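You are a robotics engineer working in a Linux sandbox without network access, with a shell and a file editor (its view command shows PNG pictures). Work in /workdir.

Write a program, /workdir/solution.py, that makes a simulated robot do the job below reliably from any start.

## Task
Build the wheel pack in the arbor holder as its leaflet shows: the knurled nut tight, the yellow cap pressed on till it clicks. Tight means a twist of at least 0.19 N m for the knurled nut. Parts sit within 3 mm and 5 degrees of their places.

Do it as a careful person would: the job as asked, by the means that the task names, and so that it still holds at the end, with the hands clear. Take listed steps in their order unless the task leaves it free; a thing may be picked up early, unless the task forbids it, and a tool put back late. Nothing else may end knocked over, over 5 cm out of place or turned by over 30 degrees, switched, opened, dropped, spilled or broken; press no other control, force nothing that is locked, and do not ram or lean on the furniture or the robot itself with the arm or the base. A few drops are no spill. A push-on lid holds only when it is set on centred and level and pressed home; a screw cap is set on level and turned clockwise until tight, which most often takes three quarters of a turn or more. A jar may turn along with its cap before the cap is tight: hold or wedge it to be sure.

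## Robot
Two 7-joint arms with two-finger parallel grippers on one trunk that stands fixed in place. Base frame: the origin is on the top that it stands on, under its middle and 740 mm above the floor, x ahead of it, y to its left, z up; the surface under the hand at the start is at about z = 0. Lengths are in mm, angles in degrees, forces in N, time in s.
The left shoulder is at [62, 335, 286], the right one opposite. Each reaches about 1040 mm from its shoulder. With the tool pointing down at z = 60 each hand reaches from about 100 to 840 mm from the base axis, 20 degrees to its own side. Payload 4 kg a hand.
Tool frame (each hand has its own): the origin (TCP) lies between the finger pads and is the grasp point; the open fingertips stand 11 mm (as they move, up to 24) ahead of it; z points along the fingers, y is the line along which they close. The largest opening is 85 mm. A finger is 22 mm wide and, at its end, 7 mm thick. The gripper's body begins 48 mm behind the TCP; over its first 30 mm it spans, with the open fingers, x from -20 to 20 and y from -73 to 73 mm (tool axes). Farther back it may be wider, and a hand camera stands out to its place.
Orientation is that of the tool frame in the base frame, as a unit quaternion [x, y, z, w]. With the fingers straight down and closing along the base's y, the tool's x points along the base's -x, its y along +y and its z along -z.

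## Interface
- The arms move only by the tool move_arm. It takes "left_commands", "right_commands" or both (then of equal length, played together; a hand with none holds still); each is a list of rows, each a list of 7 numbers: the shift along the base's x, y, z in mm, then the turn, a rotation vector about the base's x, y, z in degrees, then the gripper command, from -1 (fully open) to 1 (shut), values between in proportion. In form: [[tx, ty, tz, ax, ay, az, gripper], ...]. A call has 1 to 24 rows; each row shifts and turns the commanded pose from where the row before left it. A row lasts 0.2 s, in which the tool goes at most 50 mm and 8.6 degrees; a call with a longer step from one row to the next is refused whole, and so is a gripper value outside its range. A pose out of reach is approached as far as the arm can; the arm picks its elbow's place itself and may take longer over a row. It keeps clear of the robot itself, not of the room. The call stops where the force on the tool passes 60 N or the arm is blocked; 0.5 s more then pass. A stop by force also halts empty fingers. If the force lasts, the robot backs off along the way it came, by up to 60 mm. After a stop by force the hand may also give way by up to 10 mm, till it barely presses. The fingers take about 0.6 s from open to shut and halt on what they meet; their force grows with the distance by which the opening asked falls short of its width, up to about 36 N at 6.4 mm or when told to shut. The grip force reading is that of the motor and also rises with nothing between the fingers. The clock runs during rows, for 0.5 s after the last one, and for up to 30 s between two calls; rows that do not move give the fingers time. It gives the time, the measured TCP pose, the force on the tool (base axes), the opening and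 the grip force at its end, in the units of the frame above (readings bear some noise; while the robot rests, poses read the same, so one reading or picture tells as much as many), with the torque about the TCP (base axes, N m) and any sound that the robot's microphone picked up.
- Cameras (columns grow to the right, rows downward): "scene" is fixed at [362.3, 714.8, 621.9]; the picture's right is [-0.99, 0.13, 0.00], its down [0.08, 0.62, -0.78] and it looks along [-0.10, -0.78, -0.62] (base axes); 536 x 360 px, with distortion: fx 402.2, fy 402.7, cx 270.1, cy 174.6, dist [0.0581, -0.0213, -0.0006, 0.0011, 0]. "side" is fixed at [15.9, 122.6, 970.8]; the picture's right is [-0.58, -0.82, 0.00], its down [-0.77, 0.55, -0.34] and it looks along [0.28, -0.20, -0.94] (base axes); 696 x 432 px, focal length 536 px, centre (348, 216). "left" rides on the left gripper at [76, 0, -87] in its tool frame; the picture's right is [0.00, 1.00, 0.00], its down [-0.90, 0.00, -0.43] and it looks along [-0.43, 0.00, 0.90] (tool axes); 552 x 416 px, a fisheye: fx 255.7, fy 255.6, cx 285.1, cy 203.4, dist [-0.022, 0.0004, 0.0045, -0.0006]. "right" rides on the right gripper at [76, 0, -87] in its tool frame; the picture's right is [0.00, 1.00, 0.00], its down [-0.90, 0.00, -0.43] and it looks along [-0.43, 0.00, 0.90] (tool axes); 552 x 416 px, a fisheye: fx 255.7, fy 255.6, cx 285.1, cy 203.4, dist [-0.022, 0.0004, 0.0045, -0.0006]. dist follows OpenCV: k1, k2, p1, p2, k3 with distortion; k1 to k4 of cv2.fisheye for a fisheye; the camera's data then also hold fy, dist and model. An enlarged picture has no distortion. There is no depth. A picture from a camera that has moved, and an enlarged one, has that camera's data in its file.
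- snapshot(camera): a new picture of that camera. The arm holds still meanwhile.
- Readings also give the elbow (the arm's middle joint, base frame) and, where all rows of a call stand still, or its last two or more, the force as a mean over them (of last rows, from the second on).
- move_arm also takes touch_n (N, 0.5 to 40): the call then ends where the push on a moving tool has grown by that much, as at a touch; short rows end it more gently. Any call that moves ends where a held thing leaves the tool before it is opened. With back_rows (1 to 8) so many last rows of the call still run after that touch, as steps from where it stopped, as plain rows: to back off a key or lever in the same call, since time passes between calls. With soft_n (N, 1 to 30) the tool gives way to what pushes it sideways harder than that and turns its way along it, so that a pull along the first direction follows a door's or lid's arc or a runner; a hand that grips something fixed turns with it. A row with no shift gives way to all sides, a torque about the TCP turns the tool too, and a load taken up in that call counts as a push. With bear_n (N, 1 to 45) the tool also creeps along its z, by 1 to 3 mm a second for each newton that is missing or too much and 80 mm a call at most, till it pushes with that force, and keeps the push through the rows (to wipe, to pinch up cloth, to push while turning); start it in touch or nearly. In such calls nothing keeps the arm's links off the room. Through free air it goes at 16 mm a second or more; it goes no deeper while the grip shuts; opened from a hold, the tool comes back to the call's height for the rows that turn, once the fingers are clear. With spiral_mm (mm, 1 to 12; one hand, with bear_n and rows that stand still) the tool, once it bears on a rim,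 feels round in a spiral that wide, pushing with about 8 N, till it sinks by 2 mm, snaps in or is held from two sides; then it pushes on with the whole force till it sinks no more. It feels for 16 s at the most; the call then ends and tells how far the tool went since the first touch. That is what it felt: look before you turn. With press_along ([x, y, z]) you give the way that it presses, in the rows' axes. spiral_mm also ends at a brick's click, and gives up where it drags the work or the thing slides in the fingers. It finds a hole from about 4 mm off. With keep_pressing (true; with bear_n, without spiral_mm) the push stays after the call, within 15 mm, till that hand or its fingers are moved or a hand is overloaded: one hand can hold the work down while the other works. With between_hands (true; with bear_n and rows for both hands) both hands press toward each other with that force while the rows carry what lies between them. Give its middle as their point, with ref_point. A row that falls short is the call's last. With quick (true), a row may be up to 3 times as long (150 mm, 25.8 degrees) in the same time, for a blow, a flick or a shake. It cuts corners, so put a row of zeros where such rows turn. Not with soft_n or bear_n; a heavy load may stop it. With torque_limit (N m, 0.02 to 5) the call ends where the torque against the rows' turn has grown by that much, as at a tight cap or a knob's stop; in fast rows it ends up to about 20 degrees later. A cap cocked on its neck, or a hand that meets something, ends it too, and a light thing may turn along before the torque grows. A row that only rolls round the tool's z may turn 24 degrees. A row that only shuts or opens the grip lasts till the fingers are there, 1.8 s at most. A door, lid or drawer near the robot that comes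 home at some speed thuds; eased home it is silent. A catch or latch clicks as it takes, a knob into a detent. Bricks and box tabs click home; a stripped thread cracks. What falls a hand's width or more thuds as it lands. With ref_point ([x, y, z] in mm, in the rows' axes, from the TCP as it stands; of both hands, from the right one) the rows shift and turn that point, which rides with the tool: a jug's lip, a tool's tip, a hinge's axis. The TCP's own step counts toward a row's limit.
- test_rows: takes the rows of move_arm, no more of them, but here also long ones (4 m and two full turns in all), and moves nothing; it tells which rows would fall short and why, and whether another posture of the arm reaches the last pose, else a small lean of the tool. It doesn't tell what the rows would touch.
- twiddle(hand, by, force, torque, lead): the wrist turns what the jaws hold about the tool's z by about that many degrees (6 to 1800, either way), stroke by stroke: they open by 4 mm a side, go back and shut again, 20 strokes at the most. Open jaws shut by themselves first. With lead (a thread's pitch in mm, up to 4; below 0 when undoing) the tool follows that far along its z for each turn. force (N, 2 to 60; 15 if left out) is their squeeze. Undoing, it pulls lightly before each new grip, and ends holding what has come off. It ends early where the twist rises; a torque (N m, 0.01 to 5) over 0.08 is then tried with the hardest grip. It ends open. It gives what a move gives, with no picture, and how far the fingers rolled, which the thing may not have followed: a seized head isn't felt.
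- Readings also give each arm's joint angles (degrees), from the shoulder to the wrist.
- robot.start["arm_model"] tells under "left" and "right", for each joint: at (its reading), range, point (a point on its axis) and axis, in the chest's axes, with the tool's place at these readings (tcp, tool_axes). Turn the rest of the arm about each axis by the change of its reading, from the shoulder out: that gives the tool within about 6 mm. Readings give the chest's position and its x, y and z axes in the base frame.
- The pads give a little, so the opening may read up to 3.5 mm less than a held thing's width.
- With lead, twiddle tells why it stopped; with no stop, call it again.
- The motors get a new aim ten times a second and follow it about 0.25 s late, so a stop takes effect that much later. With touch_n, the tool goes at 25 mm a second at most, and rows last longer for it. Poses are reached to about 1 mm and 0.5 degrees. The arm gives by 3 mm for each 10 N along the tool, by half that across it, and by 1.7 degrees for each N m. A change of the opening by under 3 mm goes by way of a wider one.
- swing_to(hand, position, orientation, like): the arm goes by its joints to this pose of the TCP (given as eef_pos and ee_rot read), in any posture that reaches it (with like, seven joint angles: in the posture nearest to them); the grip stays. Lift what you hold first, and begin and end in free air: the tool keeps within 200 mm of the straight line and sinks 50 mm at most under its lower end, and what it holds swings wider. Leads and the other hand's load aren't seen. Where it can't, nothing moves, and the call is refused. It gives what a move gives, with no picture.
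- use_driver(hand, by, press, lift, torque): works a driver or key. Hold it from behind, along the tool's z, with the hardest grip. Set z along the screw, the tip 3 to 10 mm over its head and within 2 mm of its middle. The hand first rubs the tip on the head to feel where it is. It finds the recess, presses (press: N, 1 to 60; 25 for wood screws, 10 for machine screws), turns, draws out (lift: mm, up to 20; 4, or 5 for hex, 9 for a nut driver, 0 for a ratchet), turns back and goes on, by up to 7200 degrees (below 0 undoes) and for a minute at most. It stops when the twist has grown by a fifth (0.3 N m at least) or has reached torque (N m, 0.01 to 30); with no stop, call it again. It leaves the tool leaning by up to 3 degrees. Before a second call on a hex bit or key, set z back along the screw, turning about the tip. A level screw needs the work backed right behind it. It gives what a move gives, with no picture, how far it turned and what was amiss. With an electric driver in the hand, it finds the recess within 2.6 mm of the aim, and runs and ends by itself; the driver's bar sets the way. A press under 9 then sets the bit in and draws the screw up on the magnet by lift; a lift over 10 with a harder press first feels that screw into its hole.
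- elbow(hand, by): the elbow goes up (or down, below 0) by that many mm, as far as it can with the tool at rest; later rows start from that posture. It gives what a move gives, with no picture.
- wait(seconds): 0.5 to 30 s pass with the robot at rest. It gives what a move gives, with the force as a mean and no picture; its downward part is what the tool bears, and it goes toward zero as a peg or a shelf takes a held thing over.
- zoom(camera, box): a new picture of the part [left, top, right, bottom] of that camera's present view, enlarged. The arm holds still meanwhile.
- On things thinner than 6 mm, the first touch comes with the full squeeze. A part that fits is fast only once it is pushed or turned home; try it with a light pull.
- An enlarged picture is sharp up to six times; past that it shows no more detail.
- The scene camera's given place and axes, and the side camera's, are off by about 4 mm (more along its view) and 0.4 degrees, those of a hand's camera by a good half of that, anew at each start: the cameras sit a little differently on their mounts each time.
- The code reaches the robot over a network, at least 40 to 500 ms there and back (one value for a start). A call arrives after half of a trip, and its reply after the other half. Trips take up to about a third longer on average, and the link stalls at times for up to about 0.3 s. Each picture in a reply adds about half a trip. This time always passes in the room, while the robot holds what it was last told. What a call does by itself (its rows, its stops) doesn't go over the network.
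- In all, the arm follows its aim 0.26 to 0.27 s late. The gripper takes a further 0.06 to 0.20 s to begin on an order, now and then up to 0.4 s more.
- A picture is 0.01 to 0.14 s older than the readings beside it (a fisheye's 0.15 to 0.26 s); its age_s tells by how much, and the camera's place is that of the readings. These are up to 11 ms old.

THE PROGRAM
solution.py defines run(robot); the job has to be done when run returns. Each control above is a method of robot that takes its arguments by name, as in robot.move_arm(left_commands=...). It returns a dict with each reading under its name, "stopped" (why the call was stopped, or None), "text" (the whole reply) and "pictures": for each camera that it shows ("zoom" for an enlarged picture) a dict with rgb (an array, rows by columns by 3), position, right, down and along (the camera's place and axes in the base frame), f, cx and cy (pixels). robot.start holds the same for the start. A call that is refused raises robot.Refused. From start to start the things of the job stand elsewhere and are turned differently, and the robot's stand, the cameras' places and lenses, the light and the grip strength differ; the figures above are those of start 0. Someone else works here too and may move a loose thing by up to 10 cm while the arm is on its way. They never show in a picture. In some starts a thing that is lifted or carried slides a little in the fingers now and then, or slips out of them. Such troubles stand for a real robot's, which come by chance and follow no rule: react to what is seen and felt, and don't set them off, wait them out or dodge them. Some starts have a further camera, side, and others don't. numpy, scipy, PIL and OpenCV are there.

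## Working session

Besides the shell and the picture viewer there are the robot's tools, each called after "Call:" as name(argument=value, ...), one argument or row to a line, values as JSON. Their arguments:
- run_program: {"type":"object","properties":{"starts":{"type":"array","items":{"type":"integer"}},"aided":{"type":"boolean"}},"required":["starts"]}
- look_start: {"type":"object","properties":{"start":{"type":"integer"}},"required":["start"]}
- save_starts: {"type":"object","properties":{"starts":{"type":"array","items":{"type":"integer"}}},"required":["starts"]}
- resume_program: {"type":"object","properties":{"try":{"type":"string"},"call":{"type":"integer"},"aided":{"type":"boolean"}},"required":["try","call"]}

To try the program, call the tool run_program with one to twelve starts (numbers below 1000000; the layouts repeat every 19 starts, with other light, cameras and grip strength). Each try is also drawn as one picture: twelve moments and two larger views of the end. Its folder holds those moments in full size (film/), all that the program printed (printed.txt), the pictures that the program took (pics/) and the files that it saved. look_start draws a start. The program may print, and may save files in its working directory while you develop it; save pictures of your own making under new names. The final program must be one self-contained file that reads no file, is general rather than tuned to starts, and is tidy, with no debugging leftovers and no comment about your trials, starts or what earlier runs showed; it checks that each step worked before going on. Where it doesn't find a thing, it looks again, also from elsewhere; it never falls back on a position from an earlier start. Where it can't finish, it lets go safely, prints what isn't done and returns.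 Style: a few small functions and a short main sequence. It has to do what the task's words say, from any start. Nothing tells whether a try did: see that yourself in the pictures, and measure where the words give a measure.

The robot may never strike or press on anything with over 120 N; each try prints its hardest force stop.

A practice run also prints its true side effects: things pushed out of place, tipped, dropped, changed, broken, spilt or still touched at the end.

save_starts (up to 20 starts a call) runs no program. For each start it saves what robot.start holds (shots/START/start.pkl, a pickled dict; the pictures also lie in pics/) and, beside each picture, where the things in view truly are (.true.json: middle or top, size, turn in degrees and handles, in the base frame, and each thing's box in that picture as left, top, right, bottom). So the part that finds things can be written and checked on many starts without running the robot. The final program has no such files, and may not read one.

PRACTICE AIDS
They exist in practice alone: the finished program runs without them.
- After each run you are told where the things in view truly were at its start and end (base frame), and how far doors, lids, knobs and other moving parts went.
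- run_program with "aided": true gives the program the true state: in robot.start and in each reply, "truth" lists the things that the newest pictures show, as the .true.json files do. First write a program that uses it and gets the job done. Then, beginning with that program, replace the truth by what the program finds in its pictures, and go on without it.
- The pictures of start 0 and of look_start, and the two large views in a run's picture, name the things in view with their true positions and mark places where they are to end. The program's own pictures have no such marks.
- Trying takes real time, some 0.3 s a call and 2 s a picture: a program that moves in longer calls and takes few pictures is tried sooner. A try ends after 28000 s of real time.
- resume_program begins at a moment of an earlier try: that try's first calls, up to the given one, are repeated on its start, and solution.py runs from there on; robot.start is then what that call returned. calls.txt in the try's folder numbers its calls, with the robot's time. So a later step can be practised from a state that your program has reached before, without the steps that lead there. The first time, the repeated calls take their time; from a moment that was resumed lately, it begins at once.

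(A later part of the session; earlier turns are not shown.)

```bash
cd /workdir; cat src/60_plan* src/70_looking*
```

```text
# ---------------------------------------------------------------- planning

WALL, BACK, SHELF = -525, 375, (250, 370)  # the work place, from the holder: right wall, back wall, shelf's edge and height
GAPS = ((10, 3, 0), (6, 2.5, 1), (4, 2, 3), (2, 1.5, 7))  # room beside the hand, room under it, and what so little costs
HOVER, OVER_KIT, OVER_ARBOR = 40.0, 150.0, 240.0


def grown(heights, gap):
    return cv2.dilate(heights, cv2.getStructuringElement(cv2.MORPH_ELLIPSE, (2 * (gap // CELL) + 1,) * 2))


class Room:
    """What the arms have to keep clear of: the heights of the things on the bench, the walls and the shelf."""

    def __init__(self, heights, holder):
        self.heights, self.holder = heights, holder
        self.near = [grown(heights, gap) + under for gap, under, _ in GAPS]
        self.far = grown(heights, 20)

    @cached_property
    def free_spots(self):
        """A few places near the holder at which the bench is clear the farthest around."""
        off = CELLS - self.holder[0]
        free = np.minimum(CELL * ndimage.distance_transform_edt(self.heights == 0), 110) - np.linalg.norm(off, axis=-1) / 20
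        free[(CELLS[..., 0] < 190) | (off[..., 0] > 110) | (np.abs(off[..., 1]) > 380) | (np.linalg.norm(off, axis=-1) < 110)] = -np.inf
        best = (free == ndimage.maximum_filter(free, 31)) & (free > 0)
        return CELLS[best][np.argsort(-free[best])[:5]]

    def crowding(self, points):
        """The cost of the little room that there is around these points."""
        cells = cell_of(points)
        return next((cost for heights, (_, _, cost) in zip(self.near, GAPS) if (heights[cells] < points[:, 2]).all()), np.inf)

    def arm_space(self, arm, joints):
        """How far the arm and its hand stay from the two walls, the shelf, the parked arm and the things on the bench."""
        elbow, wrist, pose = arm.chain(joints)
        links = np.vstack([np.linspace(elbow, wrist, 6), np.linspace(wrist, pose[0], 6)[:3]])
        points = np.vstack([links, placed(pose, hand_skin(OPEN)[::13])])
        girth = 52 * (np.arange(len(points)) < len(links))
        x, y, z = (points - self.holder[0]).T
        parked = np.linalg.norm((points - arm.shoulder * [0.5, -1, 0])[:, :2], axis=1) - 95 + 999 * (z < 200)
        over = z - self.far[cell_of(points)] + 999 * (girth == 0)
        return (np.array([y - WALL, BACK - x, np.maximum(SHELF[0] - x, SHELF[1] - z), parked, over]) - girth).min(1)

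    def headroom(self, pose, load):
        points = placed(pose, load)
        return (points[:, 2] - self.far[cell_of(points)]).min()


def joint_margin(joints):
    return np.minimum(joints - JOINT_RANGES[:, 0], JOINT_RANGES[:, 1] - joints).min()


def strain(room, arm, poses):
    """The cost of the arm's postures on a straight way through these poses."""
    joints = [arm.solve(pose) for pose in poses]
    if any(q is None for q in joints) or np.abs(np.diff(joints, axis=0)).max(initial=0) > 45:
        return np.inf
    margin = min(min(joint_margin(q), abs(q[5]) - 5) for q in joints)
    space = min(room.arm_space(arm, q).min() for q in (joints[0], joints[-1])) if margin > 5 else 0
    if space < 12:
        return np.inf
    return 0.1 * max(25 - margin, 0) + 0.05 * max(40 - space, 0) + 0.01 * abs(joints[0][4]) + 0.02 * max(55 - joints[0][3], 0)


def raised(pose, hold=None):
    """The pose, lifted till the hand and what it holds pass over all that stands on the bench."""
    level = OVER_KIT if hold and hold.part.shape is ARBOR else OVER_ARBOR
    lowest = placed(pose, hold.load(7) if hold else hand_skin(40)[::7])[:, 2].min()
    return shifted(pose, Z * max(level - lowest, 0))


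def column(low, hold=None):
    """Poses on the way straight up from this one."""
    return [shifted(low, k * (raised(low, hold)[0] - low[0])) for k in (0, 1 / 3, 2 / 3, 1)]


def routes(arm, goal):
    """Ways through the air, as lists of joint angles: direct, lifted at the ends, or by a hub."""
    start, end = arm.joints, arm.solve(goal)
    yield [start, end]
    for lift in (50, 100):
        first, last = arm.solve(shifted(arm.pose, lift * Z)), arm.solve(shifted(goal, lift * Z))
        yield [start, first, last, end]
    for x, y, z in product((300, 200), (100, 250), (330, 420)):
        hub = arm.solve((np.array([x, 0, z]) + y * arm.outward, tool(0)))
        for first, last in ((end, end), (start, start), (start, end)):
            yield [start, np.r_[hub[:6], first[6]], np.r_[hub[:6], last[6]], end]


def travel(room, arm, goal):
    """Swings the arm through free air to the pose."""
    if arm.solve(goal) is None:
        raise Failed(f"the {arm.side} arm does not reach that far")
    load = arm.load()[::3]

    def clearance(joints):
        return np.r_[room.arm_space(arm, joints), room.headroom(arm.chain(joints)[2], load)]

    def steps(route, size):
        return [q for a, b in zip(route, route[1:]) for q in np.linspace(a, b, 2 + int(np.abs((b - a) / size).max()))[1:]]

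    needed = np.minimum(np.minimum(clearance(arm.joints), clearance(arm.solve(goal))) - 8, 20)
    for route in routes(arm, goal):
        if all(q is not None and joint_margin(q) > 0 for q in route[1:]) and all((clearance(q) > needed).all() for q in steps(route, 4)):
            for joints in steps(route, np.array([65] * 6 + [170]))[:-1]:
                if np.abs(joints - arm.joints).max() > 2:
                    arm.swing(joints, arm.chain(joints)[2])
            return arm.swing(route[-1], goal)
    raise Failed(f"the {arm.side} arm finds no free way")


# ---------------------------------------------------------------- looking around

PARKED = np.array([0, -15, 0, 50, 0, 70, 0.0])
SURE = 0.42  # the least score at which a part counts as found


class Job:
    """What is known of the work place."""

    def __init__(self, robot):
        self.arms = [Arm(robot, "left"), Arm(robot, "right")]  # the one at work comes first
        self.parts = kit()
        self.holder = np.array([300.0, 100, 0]), np.eye(3)  # till it is seen, the walls are taken to be near
        self.heights = np.full(CELLS.shape[:2], 200, np.float32)

    def room(self, *without):
        parts = [part for part in self.parts if part.pose is not None and part not in without]
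        return Room(np.maximum(self.heights, part_heights(parts)), self.holder)

    @property
    def stack(self):
        return [part for part in self.parts if part.fitted]


def park(job, arm):
    if np.abs(arm.joints - PARKED).max() > 10:
        travel(job.room(), arm, arm.chain(PARKED)[2])


def go(job, arm, pose):
    """Takes the arm to a pose in free air, with the other one out of its way."""
    job.arms.sort(key=lambda other: other is not arm)
    park(job, job.arms[1])
    travel(job.room(), arm, pose)


def overviews(job, stations):
    """Wide views of the bench from these stations (x, y, lean), each by the arm that it suits."""
    room, views = job.room(), []
    for x, y, lean in stations:
        pose = np.array([x, y, 300.0]), tool(0, lean)
        costs = [strain(room, arm, [pose]) + 1.5 * k for k, arm in enumerate(job.arms)]
        if min(costs) < np.inf:
            arm = job.arms[int(np.argmin(costs))]
            go(job, arm, pose)
            views.append(arm.view(placed(pose, np.array([14, 0, 300])), 180))
    return views


def looking(point, azimuth, lean, off, height=345):
    """The tool's pose from which the camera, at that height, sees the point by so many degrees off the tool's z."""
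    axes = tool(azimuth, lean)
    sight = axes @ turn(Y, -off)[:, 2]
    return point + sight * (height - point[2]) / sight[2] - axes @ CAMERA, axes


def viewpoints(job, arm, point, slope, without=()):
    """For each bearing from which the arm can look at the point at that slope: the cost, and the tool's pose."""
    room, everything, found = job.room(*without), job.room(), {}
    for bearing, height in product(range(0, 360, 20), (350, 400)):
        for pose in looking(point, bearing, 20 - slope, 20, height), looking(point, bearing + 180, slope - 5, -5, height):
            sight = np.linspace(point, placed(pose, CAMERA), 60)[4:]
            cost = strain(everything, arm, [pose]) + height / 100 + 0.01 * angle(pose[1][:, 2], -Z)
            if cost < np.inf and everything.headroom(pose, hand_skin(OPEN)[::5]) > 25 and placed(pose, hand_skin(OPEN))[:, 2].min() > 225:
                cost += 4 * (room.near[0][cell_of(sight)] > sight[:, 2]).any() + np.abs(arm.solve(pose) - arm.joints).max() / 300
                found[bearing] = min(found.get(bearing, (np.inf,)), (cost, pose), key=lambda choice: choice[0])
    return found


def close_views(job, arm, point, radius, slope=28, without=()):
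    """Two enlarged views of what lies around the point, from well apart."""
    found = viewpoints(job, arm, point, slope, without)
    if len(found) < 2:
        raise Failed(f"the {arm.side} camera cannot get there")
    pair = min(product(found, found), key=lambda ab: found[ab[0]][0] + found[ab[1]][0] + 4 * (heading(ab[0] - ab[1])[0] + 0.6) ** 2)
    arm.grip(OPEN)
    views = []
    for bearing in sorted(pair, key=lambda bearing: np.abs(arm.solve(found[bearing][1]) - arm.joints).max()):
        go(job, arm, found[bearing][1])
        views.append(arm.view(point, radius))
    return views


def measure_holder(job, arm):
    """Each arm measures the holder for itself, and with that the mount of its camera."""
    point, views = job.holder[0] + 30 * Z, []
    ahead = np.degrees(np.arctan2(*(point - arm.shoulder)[1::-1]))
    for azimuth, lean, off in ((-110, 0, 20), (0, 10, -5), (110, 0, 20), (55, 0, 20), (-55, 0, 20), (0, -10, 20)):
        pose = looking(point, ahead + azimuth, lean, off)
        if strain(job.room(), arm, [pose]) < np.inf:
            go(job, arm, pose)
            views.append(arm.view(point, 80))
        measured = calibrate(views, job.holder) if len(views) >= 3 else None
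        if measured:
            arm.holder, arm.mount[:] = measured
            return
    raise Failed("the holder does not show well enough to measure it")


def locate_holder(job):
    for arm in job.arms:
        park(job, arm)
    views = []
    for stations in ([(300, 90, 5), (300, -70, 5)], [(400, 0, 10), (250, 0, 0)], [(320, 240, 5), (320, -220, 5)]):
        views += overviews(job, stations)
        pose, score = find_holder(views)
        if score > 0.45:
            job.holder = pose
            for arm in list(job.arms):
                measure_holder(job, arm)
            job.holder = job.arms[0].holder
            return
    raise Failed("the holder was not found")


def survey(job, wanted):
    """Looks over the whole bench for the loose parts and for what stands in the way, till the wanted part is found."""
    for rows in (((250, 0), (400, 12)), ((200, -15), (330, 5), (430, 25))):
        places = job.holder[0][1] + np.arange(-385, 560, 110) + 35 * (len(rows) - 2)
        stations = [(x, y, lean) for k, y in enumerate(places) for x, lean in rows[::(-1) ** k]]
        views = overviews(job, stations if job.arms[0].side == "right" else stations[::-1])
        known = job.stack
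        for part in sorted(job.parts, key=lambda part: (-max(part.shape.radius, 20), part.colour in ("grey", "black"), part.colour)):
            if not part.fitted:
                pose, score = find(views, part, known)
                part.pose = pose if score > SURE else None
                known += [part] if score > SURE else []
        job.heights = bench_heights(views, job.holder, known)
        if wanted.pose is not None:
            return
    look_along_arbor(job, wanted)


def look_along_arbor(job, part):
    """Looks for a part that has stuck on its way to its seat."""
    views = close_views(job, job.arms[0], job.holder[0] + 150 * Z, 120, slope=45, without=job.stack)
    floors = np.arange(part.seat + part.shape.low + 4, ARBOR_TOP, 18)
    pose, score = max((fit_near(views, part, job.holder[0], floor) for floor in floors), key=lambda fit: fit[1])
    if score < SURE:
        raise Failed(f"the {part.name} was not found")
    part.pose = pose


def middle_of(part, pose=None):
    """The part's middle, and the radius around it that a picture has to show."""
    shape = part.shape
    return placed(pose or part.pose, (shape.low + shape.high) / 2 * Z), np.hypot(shape.radius, (shape.high - shape.low) / 2) + 20


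def inspect(job, arm, part):
    """Measures the part's pose from near by."""
    views = close_views(job, arm, *middle_of(part), slope=36 if part.shape is ARBOR else 28, without=[part])
    pose, score = max(fit_near(views, part, part.pose[0]), refine(views, part.shape, part.pose), key=lambda fit: fit[1])
    if score < SURE:
        part.pose = None
        raise Failed(f"the {part.name} is no longer where it was")
    part.pose = refine(views, part.shape, pose, reaches=(0.7, 0.5, 0.5, 0.4))[0]
    if part.shape is ARBOR:
        part.pose = foot_pose(views, part.pose)
```

```bash
cd /workdir; cat src/75_grips* src/80_job*
```

```text
# ---------------------------------------------------------------- choosing a grip

LEANS = (0, 15, 30, 40, 48, 56, 70, 80, 90, -15, -30, -45, -60, -75, -90)  # of the tool against the part's axis
OVERTURNED = (100, 110, 125, 140, 180, -100, -110, -125, -140)


@dataclass(eq=False)
class Plan:
    """A way to pick a part up."""
    pose: tuple  # of the tool as it grips
    hold: Hold
    opening: float  # with which the fingers come
    cost: float
    arm: Arm = None
    direct: bool = False  # whether it leads straight to the holder

    @property
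    def hover(self):
        return shifted(self.pose, -HOVER * self.pose[1][:, 2])

    def resembles(self, other):
        return np.linalg.norm(self.pose[0] - other.pose[0]) < 10 and np.linalg.norm(turn_vector(self.pose[1] @ other.pose[1].T)) < 25


def grasps(part, leans):
    """The ways to grip the part from one side, as plans in the part's own frame."""
    for (rank, (radius, low, high)), lean in product(enumerate(part.bands), leans):
        axes, tip, line = tool(0, lean), tip_depth(2 * radius), np.outer(np.arange(low + 0.25, high, 0.5), Z)
        heights = (20, 26, 34, 44, 52, 60, 92, 100) if high - low > 50 else np.arange(high + 3, low, -3)[:7]
        shifts = [(0, 0), (0, 3), (0, 6), (0, 9)] if abs(lean) > 15 else [(0, 3), (0, 9)] + [(5, 3), (-5, 3)] * (lean == 0)
        for height, (aside, depth), gap in product(heights, shifts, (6, 3.5)):
            pose, opening = (height * Z + axes @ [aside, 0, depth - tip], axes), min(2 * (radius + gap), OPEN)
            x, _, z = placed(inverse(pose), line).T
            contact = 0.5 * ((np.abs(x) < 10) & (z < tip - 1) & (z > tip - 36)).sum()
            skin = placed(inverse(pose), part.shape.skin[::3])
            if contact >= 4.5 and not in_hand(skin, 2 * radius, 3) and not in_hand(skin, opening, 3):
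                weak = 0.4 * max(min(10, high - low - 1) - contact, 0) + 0.04 * max(18 - contact, 0) + (9 - depth) * abs(axes[0, 2]) / 5
                cost = weak + abs(aside) / 4 + 3 * rank + 0.01 * abs(lean) + (lean < 0) + 2 * (gap < 6)
                yield Plan(pose, Hold(part, inverse(pose), 2 * radius), opening, cost)


def ways_to_grip(part, leans):
    """All grasps from all sides, the likeliest first."""
    centre, axes = part.pose
    flips = [axes, axes @ turn(X, 180)] if part.reversible else [axes]
    sides = [(azimuth, flip @ turn(Z, azimuth)) for flip in flips for azimuth in range(0, 360, 10)]
    ways = []
    for grasp, (azimuth, side) in product(grasps(part, leans), sides):
        pose, hold = compose((centre, side), grasp.pose), grasp.hold
        tilt = np.degrees(np.arccos(min(abs(pose[1][2, 2]), 1)))
        if tilt < 72 and pose[1][2, 2] < 0:
            cost = grasp.cost + 0.02 * tilt + 3 * pose[1][2, 1] ** 2
            if part.shape is ARBOR:
                hold = replace(hold, pose=compose(hold.pose, (0 * Z, turn(Z, -azimuth % 90))))
                cost += 0.1 * max(np.linalg.norm((placed(pose, 12 * Z) - placed(part.pose, BALANCE * Z))[:2]) - 8, 0)
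            ways.append(Plan(pose, hold, grasp.opening, cost))
    return sorted(ways, key=lambda way: way.cost)


def plan_grip(room, arms, part, leans, onward):
    """The cheapest plan to pick the part up, or None. onward(arm, hold) gives the cost of what is to follow."""
    best, least, known = None, np.inf, {}
    for way in ways_to_grip(part, leans):
        if way.cost > least:
            break
        pose, fingers = way.pose, hand_skin(way.opening)
        cost = way.cost + room.crowding(placed(pose, np.vstack([fingers, hand_skin(way.hold.width)])))
        if cost >= least:
            continue
        cost += max(room.crowding(placed(shifted(pose, -back * pose[1][:, 2]), fingers)) for back in (15, HOVER)) / 2
        cost += 6 * sum(way.resembles(other) for other in part.tried)
        for arm in arms:
            key, total = (arm, way.hold.pose[0].tobytes(), way.hold.pose[1].tobytes()), cost + 0.5 * (arm is not arms[0])
            if total + known.get(key, 0) < least:
                total += strain(room, arm, column(pose, way.hold))
                if total < least and strain(room, arm, column(way.hover)) < np.inf:
                    known[key] = known[key] if key in known else onward(arm, way.hold)
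                    if total + known[key] < least:
                        least = total + known[key]
                        best = replace(way, cost=least, arm=arm)
    return best


def placing(room, arm, hold, places):
    """Of these poses for the held part the one that suits the arm best: its cost, and the tool's pose there."""
    best = np.inf, None
    for place in places:
        pose = compose(place, inverse(hold.pose))
        cost = strain(room, arm, column(pose, hold)) if pose[1][2, 2] < 0.1 else np.inf
        if cost < best[0]:
            cost += room.crowding(placed(pose, np.vstack([hand_skin(hold.width), hand_skin(hold.release)])))
            best = min(best, (cost, pose), key=lambda choice: choice[0])
    return best


def on_holder(arm, part, height, yaw=0):
    """The part's pose on the holder, at that height over its seat."""
    return arm.holder[0] + (part.seat + height) * Z, arm.holder[1] @ turn(Z, yaw)


def fitting(room, stack, arm, hold):
    """The best way to bring the held part as far down to its seat as the hand can go: its cost, and the tool's pose."""
    part = hold.part
    points = np.vstack([np.zeros((1, 3))] + [other.shape.skin[::5] + other.seat * Z for other in stack])
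    for height in np.arange(part.loose, part.mouth - 7.5 - part.seat - part.shape.low, 4.0):
        near = placed(hold.pose, points - (part.seat + height) * Z)
        if not in_hand(near, hold.width, 4) and not in_hand(near, hold.release, 4):
            yaws = range(0, 360, 90 if part.shape is ARBOR else 15)
            cost, pose = placing(room, arm, hold, [on_holder(arm, part, height, yaw) for yaw in yaws])
            return cost + 0.06 * max(height - 15, 0), pose
    return np.inf, None


def handy(arm, place):
    """Whether the arm can come at a part in this pose from its upper end."""
    axis = place[1][:, 2]
    return axis[2] > 0.5 or (axis[0] < 0.1 and 350 < np.linalg.norm(place[0] + 200 * axis + 240 * Z - arm.shoulder) < 600)


def setting_down(room, arm, hold):
    """The best way to set the held part on a free spot, upright if it can be: its cost, and the tool's pose."""
    shape, own = hold.part.shape, hold.pose[1]
    upright = np.degrees(np.arctan2(own[0, 2], -own[2, 2]))
    for tilt, drop in ((0, 0), (97, 0)) if shape is ARBOR else ((0, 0), (25, 0), (90, 0), (90, 4)):
        turns = [tool(azimuth, upright - tilt * np.sign(upright)) @ own for azimuth in range(0, 360, 30)]
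        places = [(spot + Z * (shape.depth(axes[:, 2]) + drop), axes) for spot in room.free_spots for axes in turns]
        cost, pose = placing(room, arm, hold, [place for place in places
                                               if handy(arm, place) and room.crowding(placed(place, shape.skin[::23]) + 4 * Z) == 0])
        if pose is not None:
            return cost + tilt / 30, pose
    return np.inf, None


def grip_to_move(job, part):
    """A plan by which the part can be set down in a better place or position."""
    room = job.room(part)
    return plan_grip(room, job.arms, part, LEANS if part.reversible else LEANS + OVERTURNED,
                     lambda arm, hold: setting_down(room, arm, hold)[0])


def grip_to_fit(job, part):
    """A plan that leads straight to the holder, unless it is much easier to set the part down first."""
    beside = job.room(part, *job.stack)
    direct = plan_grip(job.room(part), job.arms, part, LEANS, lambda arm, hold: fitting(beside, job.stack, arm, hold)[0])
    detour = None if direct and direct.cost < 12 else grip_to_move(job, part)
    if detour and (not direct or detour.cost + 4 * (1 + len(part.tried)) < direct.cost):
        return detour
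    return direct and replace(direct, direct=True)


def walled_in(job, part):
    """Whether the part lies where it will be hard to grip once the parts before it are on the holder."""
    if part.pose is None or np.linalg.norm((part.pose[0] - job.holder[0])[:2]) > 90:
        return False
    later, count = copy(job), job.parts.index(part)
    later.parts = [replace(p, pose=on_holder(job.arms[0], p, 0), fitted=True) for p in job.parts[:count]] + job.parts[count:]
    plan = grip_to_fit(later, part)
    return not (plan and plan.direct and plan.cost < 7)


# ---------------------------------------------------------------- handling the parts

TOUCH = 7.0


def holds_part(arm):
    return abs(arm.read("grip_width") - arm.hold.width + 1) < 3


def lift(arm):
    arm.move(raised(arm.pose, arm.hold), step=15)


def let_go(arm):
    """Opens the fingers a little and takes the hand straight up."""
    opening, arm.hold = max(arm.hold.release if arm.hold else 0, arm.read("grip_width") + 8), None
    arm.grip(opening)
    lift(arm)


def pick(job, part, choose):
    """Measures the part from near by, and picks it up by the plan that choose(job, part) gives."""
    plan = choose(job, part)
    inspect(job, plan.arm if plan else min(job.arms, key=lambda arm: np.linalg.norm(arm.shoulder - part.pose[0])), part)
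    plan = choose(job, part)
    if plan is None:
        part.pose = None
        raise Failed(f"there is no room to grip the {part.name}")
    part.tried.append(plan)
    grip(job, plan.arm, part, plan)
    part.pose = None
    plan.arm.move(shifted(plan.arm.pose, 20 * Z), step=4)
    lift(plan.arm)
    measure_hold(plan.arm)
    return plan


def grip(job, arm, part, plan):
    """Comes down over the part, looks at it once more, and shuts the fingers on it."""
    arm.grip(plan.opening)
    go(job, arm, raised(plan.hover))
    if arm.settle(plan.hover, touch_n=TOUCH):
        raise Failed(f"the hand met something over the {part.name}")
    pose, score = refine([arm.view(*middle_of(part))], part.shape, part.pose, reaches=(3, 2, 1, 1, 0.7), freedom=np.eye(6)[:2])
    if score < 0.3:
        raise Failed(f"the {part.name} has moved")
    goal = shifted(plan.pose, pose[0] - part.pose[0])
    stopped = any(arm.move(shifted(goal, -back * goal[1][:, 2]), step=2.5, touch_n=TOUCH) for back in (25, 12))
    if (stopped or arm.settle(goal, step=2.5, touch_n=TOUCH)) and np.linalg.norm(arm.pose[0] - goal[0]) > 3.5:
        raise Failed(f"the hand met something beside the {part.name}")
    arm.grip(0)
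    arm.hold, arm.clicked = replace(plan.hold, pose=compose(inverse(arm.pose), compose(goal, plan.hold.pose))), False
    if not holds_part(arm):
        arm.hold = None
        arm.grip(plan.opening)
        raise Failed(f"the fingers did not get the {part.name}")


def measure_hold(arm):
    """Looks how the part sits in the fingers, which leave it free to slide and turn along the pads. Gives the change."""
    part, axes = arm.hold.part, arm.pose[1]
    if not holds_part(arm):
        raise Failed(f"the {part.name} slipped out")
    centre, own = compose(arm.pose, arm.hold.pose)
    own = frame(own[:, 2] - axes[:, 1] * (own[:, 2] @ axes[:, 1]), own[:, 0])
    believed = centre - axes[:, 1] * ((centre - arm.pose[0]) @ axes[:, 1]), own
    view = arm.view(*middle_of(part, believed))
    freedom = np.vstack([np.c_[axes.T, np.zeros((3, 3))], np.r_[0, 0, 0, axes[:, 1]]])
    lever = (believed[0] - placed(arm.pose, 12 * Z)) * (part.shape is ARBOR)
    poses = [(believed[0] - lever + by @ lever, by @ own) for by in (turn(axes[:, 1], tilt) for tilt in range(-30, 31, 3))]
    shifts = lattice(np.arange(-14, 14.1, 1), [0], np.arange(-8, 16.1, 1.5)).reshape(-1, 3) @ axes.T
    pose, score = best_fit([view], part.shape, [believed] + search([view], part.shape, poses, shifts, blur=0.7),
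                           reaches=(2, 1.5, 1, 1, 0.7, 0.5, 0.5, 0.4), freedom=freedom)
    if score < 0.2:
        raise Failed(f"the {part.name} does not show clearly in the fingers")
    if score < support([view], part.shape, believed, 0.4) + 0.04:
        pose = believed
    arm.hold.pose = compose(inverse(arm.pose), pose)
    return np.linalg.norm(pose[0] - believed[0]) + 0.3 * angle(pose[1][:, 2], own[:, 2])


def at_height(hold, pose, height):
    """The tool's pose, shifted up or down till the held part's lower end is at that height."""
    return shifted(pose, Z * (height - placed(compose(pose, hold.pose), hold.part.shape.low * Z)[2]))


def bring_over(job, arm):
    """Holds the part upright over the holder or the arbor. Gives the lowest pose to which the hand can take the part."""
    hold = arm.hold
    for _ in range(4):
        low = fitting(job.room(*job.stack), job.stack, arm, hold)[1]
        if low is None:
            raise Failed(f"the {hold.part.name} needs another grip")
        place = compose(low, hold.pose)
        lift(arm)
        go(job, arm, raised(low, hold))
        stopped = arm.move(at_height(hold, low, (ARBOR_TOP if job.stack else SOCKET_TOP) + 10), touch_n=TOUCH)
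        if measure_hold(arm) < 3 and not stopped:
            return place
    raise Failed(f"the {hold.part.name} keeps sliding in the fingers")


def slide_down(arm, level, free):
    """Lowers the tool to that height in steps, giving way to what guides the part, till it is there or stays stuck."""
    stalls = 0
    for _ in range(30):
        height, push = arm.pose[0][2], (arm.read("force") - free)[:2]
        if height < level + 0.8 or stalls == 2 or not holds_part(arm):
            return
        way = np.r_[0.13 * push * (np.linalg.norm(push) > 2), max(level - height, -12), 0, 0, 0]
        stalls = stalls + 1 if arm.play([way / 4] * 4, touch_n=TOUCH) and arm.pose[0][2] > height - 1.5 else 0


def insert(job, arm):
    """Brings the held part onto the holder, feels for the fit if it does not go at once, and lets go of it there."""
    hold, part = arm.hold, arm.hold.part
    for twist in (0, 4, -4, 8, -8) if part.shape is ARBOR else (0, 0):
        centre, axes = bring_over(job, arm)
        low = compose((centre, turn(Z, twist) @ axes), inverse(hold.pose))
        entered = at_height(hold, low, part.mouth - (10 if part.shape is ARBOR else 5))[0][2]
        free = arm.read("force")
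        arm.settle(at_height(hold, low, part.mouth + 4), step=4, touch_n=TOUCH)
        slide_down(arm, low[0][2], free)
        if arm.pose[0][2] > entered and holds_part(arm):
            arm.play([np.zeros(6)], bear_n=8, spiral_mm=4, press_along=[0, 0, -1])
            slide_down(arm, low[0][2], free)
        if arm.pose[0][2] <= entered:
            return let_go(arm)
        lift(arm)
    raise Failed(f"the {part.name} does not go on")


def free_hand(job, arm):
    """Takes the hand up and clear; what it still holds is set down on a free spot."""
    hold, room = arm.hold, job.room()
    lift(arm)
    if hold and arm.read("grip_width") > 3:
        low = setting_down(room, arm, hold)[1]
        if low is None:
            low = room.free_spots[0] + Z * (2 - (hold.load() @ tool(0)[2]).min()), tool(0)
        go(job, arm, raised(low, hold))
        if not arm.move(shifted(low, 12 * Z), touch_n=TOUCH):
            arm.settle(low, step=1.5, touch_n=TOUCH)
        hold.part.pose = compose(arm.pose, hold.pose)
    if hold:
        let_go(arm)


# ---------------------------------------------------------------- the job

PITCH, TIGHT = 1.75, 0.3  # of the arbor's thread (mm); the twist to which the nut is done up (N m)


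def check_seat(job, part, height):
    """Looks whether the part is on the holder, at that height over its seat. Gives its pose there, or None."""
    seat = on_holder(job.arms[0], part, height)
    views = close_views(job, job.arms[0], *middle_of(part, seat), slope=38, without=job.stack)
    poses = [shifted(seat, z * Z) for z in (0, -2, 2)]
    pose, score = rated(views, part, best_fit(views, part.shape, poses, reaches=(2, 1.5, 1, 1, 0.7, 0.7), freedom=np.eye(6)[:3]))
    return pose if score > 0.3 and np.linalg.norm(pose[0] - seat[0]) < 2.9 else None


def seated(job, part):
    part.pose = check_seat(job, part, part.loose)
    part.fitted = part.pose is not None
    return part.fitted


def fit(job, part):
    """Brings the part onto the holder from wherever it is."""
    if part.pose is None:
        if part.tried and seated(job, part):
            return
        survey(job, part)
    plan = pick(job, part, grip_to_fit)
    if not plan.direct:
        raise Failed(f"the {part.name} needs another grip")
    insert(job, plan.arm)
    if not seated(job, part):
        raise Failed(f"the {part.name} is not on its seat")


def move_aside(job, part):
    if part.pose is None:
        survey(job, part)
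    if walled_in(job, part):
        free_hand(job, pick(job, part, grip_to_move).arm)


def make_room(job):
    """Moves away the parts that the growing pack would wall in."""
    for part in job.parts[2:]:
        with suppress(Failed):
            persist(job, 3, move_aside, part)


def stand_over(job, opening, height):
    """Takes the hand, pointing down and so far open, down the arbor's axis till its fingertips are at that height."""
    arm, room = job.arms[0], job.room()
    poses = [(arm.holder[0] + Z * (height + tip_depth(opening)), tool(azimuth)) for azimuth in range(0, 360, 15)]
    pose = min(poses, key=lambda pose: strain(room, arm, [pose]) + abs(arm.solve(pose)[6]) / 90)
    arm.grip(opening)
    go(job, arm, raised(pose))
    if arm.settle(shifted(pose, Z * max(ARBOR_TOP + 8 - height, 0)), touch_n=TOUCH) or arm.settle(pose, step=3, touch_n=TOUCH):
        raise Failed("the hand met something over the arbor")
    return arm


def tighten(job, nut):
    """Runs the nut down its thread from above, and proves its twist with a slow turn."""
    arm = stand_over(job, 46, nut.pose[0][2] - 3)
    start, left = arm.pose[0][2], nut.pose[0][2] - nut.seat
    for _ in range(6):
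        if arm.call("twiddle", by=1800, lead=PITCH, force=15, torque=TIGHT) or start - arm.pose[0][2] > left + 3:
            break
    nut.pose = shifted(nut.pose, -Z * min(start - arm.pose[0][2], left))
    arm.grip(0)
    tight = "torque" in (arm.play([[0, 0, 0, 0, 0, -0.4]] * 24, torque_limit=0.25) or "")
    let_go(arm)
    if not (tight and check_seat(job, nut, 0)):
        raise Failed("the nut is not tight on the bush")
    nut.loose = 0


def press(job, cap):
    """Presses on the cap with the shut fingertips, a little harder each time, till it clicks."""
    arm = stand_over(job, 0, cap.pose[0][2] + cap.shape.high + 6)
    for force in (18, 28, 38):
        arm.move(shifted(arm.pose, -18 * Z), step=1, touch_n=force)
        if arm.clicked:
            break
    lift(arm)
    if not (arm.clicked and check_seat(job, cap, 0)):
        raise Failed("the cap did not click")
    cap.loose = 0


def persist(job, tries, step, *arguments):
    """Does the step; where it fails, frees the hand and starts it over."""
    for left in reversed(range(tries)):
        try:
            return step(job, *arguments)
        except Failed as failure:
            print(f"{failure}".capitalize() + ".")
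            free_hand(job, job.arms[0])
            if not left:
                raise


def withdraw(job):
    for arm in list(job.arms):
        with suppress(Failed):
            free_hand(job, arm)
            park(job, arm)


def run(robot):
    job = Job(robot)
    arbor, *rings, nut, cap = job.parts
    try:
        persist(job, 2, locate_holder)
        make_room(job)
        persist(job, 10, fit, arbor)
        make_room(job)
        for part in rings + [nut]:
            persist(job, 10, fit, part)
        persist(job, 3, tighten, nut)
        persist(job, 10, fit, cap)
        persist(job, 2, press, cap)
        print("The wheel pack is built.")
    except Failed:
        print("Not done:", ", ".join(part.name for part in job.parts if part.loose or not part.fitted))
    withdraw(job)
```

```bash
cd /workdir; cat dev/dev.py build.sh lg.sh ev.sh; cat dat.py t18.py t19.py; ls runs | tail -30; df -h . | tail -1; nproc; free -m
```

```text
# ================================================================ DEV ONLY
import pickle, time, os, sys, json, resource
np.set_printoptions(suppress=True, precision=1, linewidth=220)
_log = open('log.txt', 'w')
class _G: n = 0; t = 0; truth = {}; k = 0; job = None; cost = {}; t0 = time.time()
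def L(*a): print(f'[{_G.n} {_G.t:.0f}s]', *a, file=_log, flush=True)
TN = {'arbor': 'wheel arbor', 'wide wheel': 'wide grinding wheel', 'narrow wheel': 'narrow grinding wheel', 'cup wheel': 'cup grinding wheel', 'yellow cap': 'thread cap'}
class _Robot:
    def __init__(s, r): s.r = r; s.start = r.start; s.Refused = r.Refused
    def __getattr__(s, name):
        def call(**kw):
            _G.n += 1; t0 = time.time()
            try: r = getattr(s.r, name)(**kw)
            except s.r.Refused as e: L('    REFUSED', name, e); raise
            _G.t = r.get('t', _G.t); c = _G.cost.setdefault(name, [0, 0]); c[0] += 1; c[1] += round(time.time() - t0, 1)
            for t in r.get('truth', []): _G.truth[t['name']] = t
            if name == 'wait' and 'heard' in r['text']: L('    wait', [x for x in r['text'].split('\n') if 'heard' in x])
            h = kw.get('hand') or ('left' if 'left_commands' in kw else 'right' if 'right_commands' in kw else None)
            if h:
                ex = [x for x in r['text'].split('\n') if not x.startswith(('left', 'right', 'chest', 't:', 'truth', 'stops so', 'stopped in'))]
                rows = kw.get(h + '_commands'); d = f"{len(rows)}x{np.sum(rows, 0)[:6]}" if rows else ''
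                L('   ', h[0], name[:5], d, {k: v for k, v in kw.items() if k not in ('hand', 'position', 'orientation', 'like', h + '_commands', 'touch_n')} or '', r[h + '_eef_pos'], 'F', r[h + '_force'], 'M', r[h + '_ft_torque'], 'w', r[h + '_grip_width'],
                  np.round(r[h + '_joint angles']).astype(int) if name == 'swing_to' else '', ('STOP ' + r['stopped'][:90]) if r['stopped'] else '', [x[:400] for x in ex] or '')
            return r
        return call
def _draw(v, shape, pose, sz=360):
    im = (255 * (np.clip(v.rgb, 0, 255) / 255.) ** 0.75).astype(np.uint8)
    if pose is not None:
        p, _, g, w = match(v, shape, pose, 0.6)
        for q, k in zip(v.project(p), w): cv2.circle(im, (int(q[0] * 4), int(q[1] * 4)), 6, (0, 255, 0) if k > 0.3 else (255, 0, 255), -1, shift=2)
    return cv2.resize(im, (sz, sz), interpolation=cv2.INTER_AREA)
_views = []
_view0 = Arm.view
def _view(s, *a):
    v = _view0(s, *a); _views.append(v); del _views[:-2]; return v
Arm.view = _view
def _save(tag, views, shape, pose):
    for v in views:
        _G.k += 1; im = _draw(v, shape, pose); cv2.putText(im, f'{_G.n} {tag}', (4, 14), 0, 0.45, (255, 255, 0)); cv2.imwrite(f'fit_{_G.k:03d}.jpg', im[..., ::-1])
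_last = {}
def _wrap(name, before=None, after=None):
    f = globals()[name]
    def g(*a, **kw):
        t = time.time()
        if before: before(*a, **kw)
        try: r = f(*a, **kw)
        except Failed as e:
            L(name, 'FAILED', e); raise
        if after: after(r, time.time() - t, *a, **kw)
        return r
    globals()[name] = g
def _err(part, pose):
    T = _G.truth.get(TN.get(part.name, part.name))
    if pose is None: return 'None'
    c = pose[0] + pose[1][:, 2] * (56 if part.shape is ARBOR else 0)
    return f"{c} tilt {angle(pose[1][:, 2], Z):.1f} yaw {np.degrees(np.arctan2(pose[1][1, 0], pose[1][0, 0])) % 90:.1f}" + (f" TRUE {T['centre']} {T['tilt']} {T['yaw'] % 90}" if T else '')
def _dump(job, *a):
    _G.job = job
    def armstate(x):
        d = {k: v for k, v in vars(x).items() if k not in ('lens', 'robot')}
        d['reading'] = {k: v for k, v in x.reading.items() if k != 'pictures'}
        d['hold'] = x.hold and (x.hold.part.name, x.hold.pose, x.hold.width); return d
    st = dict(holder=job.holder, heights=job.heights.astype(np.float16), parts=[(p.pose, p.fitted, p.loose, [t.pose for t in p.tried]) for p in job.parts], arms=[armstate(x) for x in job.arms])
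    pickle.dump(st, open(f'state_{_G.n}.pkl', 'wb'))
def restore(job, path, keep_reading=False):
    st = pickle.load(open(path, 'rb')); job.holder = st['holder']; job.heights = st['heights'].astype(np.float32)
    for p, (pose, fitted, loose, tried) in zip(job.parts, st['parts']): p.pose, p.fitted, p.loose, p.tried = pose, fitted, loose, [Plan(t, None, 0, 0) for t in tried]
    by = {a.side: a for a in job.arms}; job.arms = [by[d['side']] for d in st['arms']]
    for a, d in zip(job.arms, st['arms']):
        for k, v in d.items():
            if k != 'reading' or keep_reading: setattr(a, k, v)
        if a.hold: a.hold = Hold(next(p for p in job.parts if p.name == a.hold[0]), *a.hold[1:])
def _keep(name):
    return lambda r, t, *a, **k: _last.__setitem__(name, r)
def _mem(): return f'real {time.time() - _G.t0:.0f}s mem {resource.getrusage(0).ru_maxrss >> 10}'
_wrap('refine', after=_keep('refine')); _wrap('best_fit', after=_keep('best')); _wrap('fit_near', after=_keep('near')); _wrap('rated', after=_keep('rated'))
_wrap('find_holder', after=lambda r, t, v: L('holder', r[0][0], f'{r[1]:.2f}'))
_wrap('measure_holder', after=lambda r, t, job, arm: L('calib', arm.side, arm.holder[0], turn_vector(arm.holder[1]), arm.mount))
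_wrap('find', after=lambda r, t, v, part, o: L('find', part.name, f'{r[1]:.2f}', _err(part, r[0]), f'{t:.0f}s'))
def _map(r, t, vs, holder, parts):
    m = np.dstack([mosaic(vs, [v.rgb[..., k] for v in vs], CELLS + 12 * Z) for k in range(3)]); H = np.maximum(r, part_heights(parts))
    cm = cv2.applyColorMap(np.uint8(np.clip(np.sqrt(H / 150), 0, 1) * 255), cv2.COLORMAP_TURBO)[..., ::-1]
    cv2.imwrite(f'map_{_G.n}.jpg', np.vstack([np.uint8(np.clip(x, 0, 255))[40:380][::-1, ::-1] for x in (1.3 * m, .5 * m + .6 * cm * (H > 0)[..., None])])[..., ::-1])
_wrap('bench_heights', after=_map)
for _n in ('fit', 'tighten', 'press'):
    _wrap(_n, before=lambda job, part, n=_n: (_dump(job), L('=====', n, part.name, _mem())))
_wrap('inspect', after=lambda r, t, job, arm, part: (L('inspect', part.name, f"{_last['near'][1]:.2f}", _err(part, part.pose)), _save('inspect', _views[-2:], FOOT if part.shape is ARBOR else part.shape, part.pose), _dump(job)))
def _plan(r, t, *a):
    if r is None: return L('plan None', f'{t:.1f}s')
    h = r.hold.pose; L('plan', r.hold.part.name, r.arm.side, f'cost {r.cost:.1f} lean {np.degrees(np.arctan2(h[1][0, 2], -h[1][2, 2])):.0f} tcp', inverse(h)[0], 'open', r.opening, 'z', np.round(r.pose[1][:, 2] * 100), 'x', np.round(r.pose[1][:, 0] * 100), f'{t:.1f}s')
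_wrap('plan_grip', after=_plan)
def _hold(r, t, arm):
    h = arm.hold; L('hold', h.pose[0], 'axis', np.round(h.pose[1][:, 2] * 100, 1), f"score {_last['best'][1]:.2f} change {r:.1f}", _err(h.part, compose(arm.pose, h.pose))); _save('hold', _views[-1:], h.part.shape, compose(arm.pose, h.pose))
_wrap('measure_hold', after=_hold)
_wrap('grip', after=lambda r, t, job, arm, part, plan: (L('gripped', f"hover score {_last['refine'][1]:.2f} shift", _last['refine'][0][0] - part.pose[0]), _save('hover', _views[-1:], part.shape, _last['refine'][0])))
_wrap('pick', after=lambda r, t, job, *a: _dump(job))
_wrap('bring_over', after=lambda r, t, job, arm: (L('over; place', r[0]), _dump(job)))
_wrap('slide_down', after=lambda r, t, arm, level, f: L(f'slid, short {arm.pose[0][2] - level:.1f}'))
_wrap('free_hand', before=lambda job, arm: L('free_hand', arm.hold and arm.hold.part.name))
_wrap('check_seat', after=lambda r, t, job, part, h: (L('seat', r is not None, f"{_last['best'][1]:.2f} {_last['rated'][1]:.2f}", _last['best'][0][0] - on_holder(job.arms[0], part, h)[0], _err(part, _last['best'][0])), _save('seat', _views[-2:], part.shape, _last['best'][0])))
for _n in ('insert', 'move_aside', 'survey', 'locate_holder'): _wrap(_n)
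_run0, _Job0 = run, Job
class Job(_Job0):
    def __init__(s, robot):
        if os.path.exists('/workdir/resume.txt') and robot.start['t'] > 0:
            path = open('/workdir/resume.txt').read().strip(); st = robot.start
            robot.start = dict(st, pictures=pickle.load(open(os.path.dirname(path) + '/lens.pkl', 'rb')))
            _Job0.__init__(s, robot); restore(s, path); _G.n = int(path.split('_')[-1][:-4])
        else: _Job0.__init__(s, robot)
        pickle.dump({a.side: a.lens for a in s.arms}, open('lens.pkl', 'wb')); _G.job = s
def run(robot):
    robot = _Robot(robot)
    try:
        if os.path.exists('/workdir/dev/exp.py') and robot.start['t'] > 0: exec(open('/workdir/dev/exp.py').read(), globals()); experiment(Job(robot))
        else: _run0(robot)
    except (Failed, SystemExit) as e: print('ENDED', repr(e))
    finally: L(_G.cost, time.process_time()); print(f'calls {_G.n} sim {_G.t:.0f}s real {time.time() - _G.t0:.0f}s mem {resource.getrusage(0).ru_maxrss >> 10}')
#!/bin/bash
# sol.py: library for offline tests; solution.py: with dev logging, or clean with "final"
cd /workdir; cat src/*.py > sol.py
if [ "$1" = final ]; then cp sol.py solution.py; else cat sol.py dev/dev.py > solution.py; fi
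#!/bin/bash
# short log of a run: lg.sh prefix [width]
d=$(ls -d /workdir/runs/${1:-}* | tail -1); echo $d; grep -a -v '^\[[0-9]* [0-9]*s\]     [lr] ' $d/log.txt | cut -c1-${2:-200}
#!/bin/bash
# notable events of runs: ev.sh prefix
for d in /workdir/runs/$1*; do echo "#### $d"; grep -a 'FAILED\|REFUSED\|left the tool\|spiral\|heard\|seat False\|plan None\|change [1-9][0-9.]*[0-9] \|60 N\|blocked' $d/log.txt | grep -av 'change 1\.[0-4]' | grep -av '\] \(fit\|insert\|pick\|move_aside\) FAILED' | sed 's/the commanded pose is.*\(\[.*\)$/\1/' | cut -c1-${2:-230}; done
import pickle, numpy as np, cv2
from sol import *
from rect import put
def white_of(pics):
    px=np.vstack([p['rgb'][::4,::4].reshape(-1,3) for p in pics]).astype(float)
    m=(np.ptp(px,axis=1)<0.25*px.max(1))&(px.max(1)>60); w=np.median(px[m]/px[m][:,1:2],0); return w
def load(n):
    log,th=pickle.load(open(f'/workdir/data/{n}.pkl','rb'))
    W={h:white_of([l[3] for l in log[1:] if l[0]=='survey' and l[1]==h]) for h in('left','right')}
    M={h:np.zeros(6) for h in W}; V={}
    for l in log[1:]:
        v=View(l[3],W[l[1]],M[l[1]]); v.hand=l[1]; V.setdefault(l[0],[]).append(v)
    return V,M,th,log[0][1]
HY={0:(320,40),1:(370,-10),2:(370,-10),3:(320,-60),4:(370,-10),5:(370,90),6:(370,-110),7:(370,-10),8:(370,90),9:(370,-10),10:(320,90),11:(370,-10),12:(370,-10),13:(320,-10),14:(320,-10),15:(370,-10),16:(370,90),17:(370,90),18:(370,-10)}
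def draw(v,shapes,c=None,half=None,sz=450,edges=False,reach=0.7):
    im=np.clip(v.rgb,0,255).astype(np.uint8)
    if edges:
        im=im.copy(); e=np.round(v.edges[0]).astype(int).clip(0,551); im[e[:,1],e[:,0]]=(255,255,255)
    if c is None: u=v.size/2-0.5;h=v.size[0]/2
    else: u=v.project(np.array(c,float));h=half*v.scale(np.array(c,float))
    s=sz/(2*h); A=np.array([[s,0,sz/2-s*u[0]],[0,s,sz/2-s*u[1]]]); im=cv2.warpAffine(im,A,(sz,sz),flags=cv2.INTER_CUBIC)
    im=(255*(im/255.)**0.75).astype(np.uint8)
    for sh,pose in shapes:
        p,_,g,w=match(v,sh,pose,reach)
        for q,k in zip(v.project(p),w):
            x,y=A@[*q,1]; cv2.circle(im,(int(round(x*4)),int(round(y*4))),4,(0,255,0) if k>0.3 else (255,0,255),-1,shift=2)
    return im
# offline: survey from stored views -> data/scene_N.pkl
from dat import *
import time,sys,resource
cal=pickle.load(open('data/cal.pkl','rb'))
TN={'arbor':'wheel arbor','wide wheel':'wide grinding wheel','narrow wheel':'narrow grinding wheel','cup wheel':'cup grinding wheel','yellow cap':'thread cap'}
for n in map(int,sys.argv[1:]):
    V,M,th,st=load(n); V={'survey':V['survey']}
    for h in M: M[h][:]=cal[n][h][1]
    views=V['survey']; K=kit(); known=[]; o=f'{n} '; t=time.time()
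    for p in sorted(K, key=lambda part: (-max(part.shape.radius, 20), part.colour in ("grey", "black"), part.colour)):
        pose,score=find(views,p,known); T=th[TN.get(p.name,p.name)]
        if pose is None: o+=f'[{p.name} NONE] '; continue
        p.pose=pose; known.append(p)
        e=np.linalg.norm(pose[0]+pose[1][:,2]*(56 if p.name=='arbor' else 0)-T['centre']);tl=angle(pose[1][:,2],Z);te=abs(tl-T['tilt'])
        if p.reversible: te=min(te,abs(180-tl-T['tilt']))
        o+=f"{p.name[:4]} {score:.2f}"+(f" ***e{e:.0f},t{te:.0f}" if e>3.5 or te>6 else "")+" | "
    H=bench_heights(views,cal[n]['left'][0],known)
    pickle.dump(dict(H=H.astype(np.float16),poses=[p.pose for p in K],holder=cal[n]['left'][0],start=st),open(f'data/scene_{n}.pkl','wb'))
    print(o,round(time.time()-t),resource.getrusage(0).ru_maxrss>>10,len(views),flush=True)
# offline planner test on data/scene_N.pkl
from sol import *
import pickle,time,sys,types
from tr import truth
np.set_printoptions(suppress=True,precision=1,linewidth=200)
TN={'arbor':'wheel arbor','wide wheel':'wide grinding wheel','narrow wheel':'narrow grinding wheel','cup wheel':'cup grinding wheel','yellow cap':'thread cap'}
def scene(n):
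    S=pickle.load(open(f'data/scene_{n}.pkl','rb')); st=pickle.load(open(f'shots/{n%19}/start.pkl','rb'))
    job=Job(types.SimpleNamespace(start=st)); job.holder=S['holder']; job.heights=S['H'].astype(np.float32); T=truth(n%19)
    for a in job.arms: a.holder=job.holder
    for p,pose in zip(job.parts,S['poses']):
        t=T.get(TN.get(p.name,p.name)); p.pose=pose
        if t and p.name!='arbor' and (pose is None or np.linalg.norm(pose[0]-t['centre'])>9): p.pose=np.array(t['centre'],float),turn(Y,t['tilt'])
        if p.name=='arbor' and t['tilt']==0: p.pose=pose[0],turn(Z,t['yaw'])
    return job
def lean(pl): return np.degrees(np.arctan2(pl.hold.pose[1][0,2],-pl.hold.pose[1][2,2]))
def aside(job,p,pl):
    c,low=setting_down(job.room(p),pl.arm,pl.hold); p.pose=compose(low,pl.hold.pose); return f'{p.name[:3]} MOVE {pl.arm.side[0]}{lean(pl):.0f} w{pl.hold.width:.0f} c{pl.cost:.0f} to {angle(p.pose[1][:,2],Z):.0f} -> '
if __name__=='__main__':
  for n in map(int,sys.argv[1:]):
    job=scene(n); o=f'{n%19:2d} '; t0=time.time(); tm=0
    for p in job.parts:
        for q in job.parts[2:] if len(job.stack)<2 else []:
            if walled_in(job,q): pl=grip_to_move(job,q); o+=aside(job,q,pl) if pl else q.name+' STUCK '
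        for k in range(3):
            t=time.time(); pl=grip_to_fit(job,p); tm=max(tm,time.time()-t)
            if pl is None: o+=f'{p.name[:3]} NONE | '; break
            c,low=fitting(job.room(p,*job.stack),job.stack,pl.arm,pl.hold)
            if pl.direct:
                o+=f'{p.name[:3]} {pl.arm.side[0]}{lean(pl):.0f} c{pl.cost:.0f} f{compose(low,pl.hold.pose)[0][2]-p.seat:.0f} | '; job.arms.sort(key=lambda a:a is not pl.arm); break
            o+=aside(job,p,pl)
        p.pose=on_holder(job.arms[0],p,0); p.fitted=True
    print(o,f'{time.time()-t0:.0f}s max {tm:.0f}s',flush=True)
009_start23
009_start25
009_start26
009_start27
009_start28
009_start29
010_start30
010_start31
010_start32
010_start33
010_start34
010_start35
010_start36
010_start37
011_start1
012_start1
013_start1
014_start1
015_start1
016_start1
017_start20
017_start21
017_start24
017_start27
017_start30
017_start37
018_start19
018_start21
018_start25
018_start32
/dev/vda        252G  3.8G   78G   5% /
2
               total        used        free      shared  buff/cache   available
Mem:            3984         282        3780          13          92        3702
Swap:              0           0           0
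```

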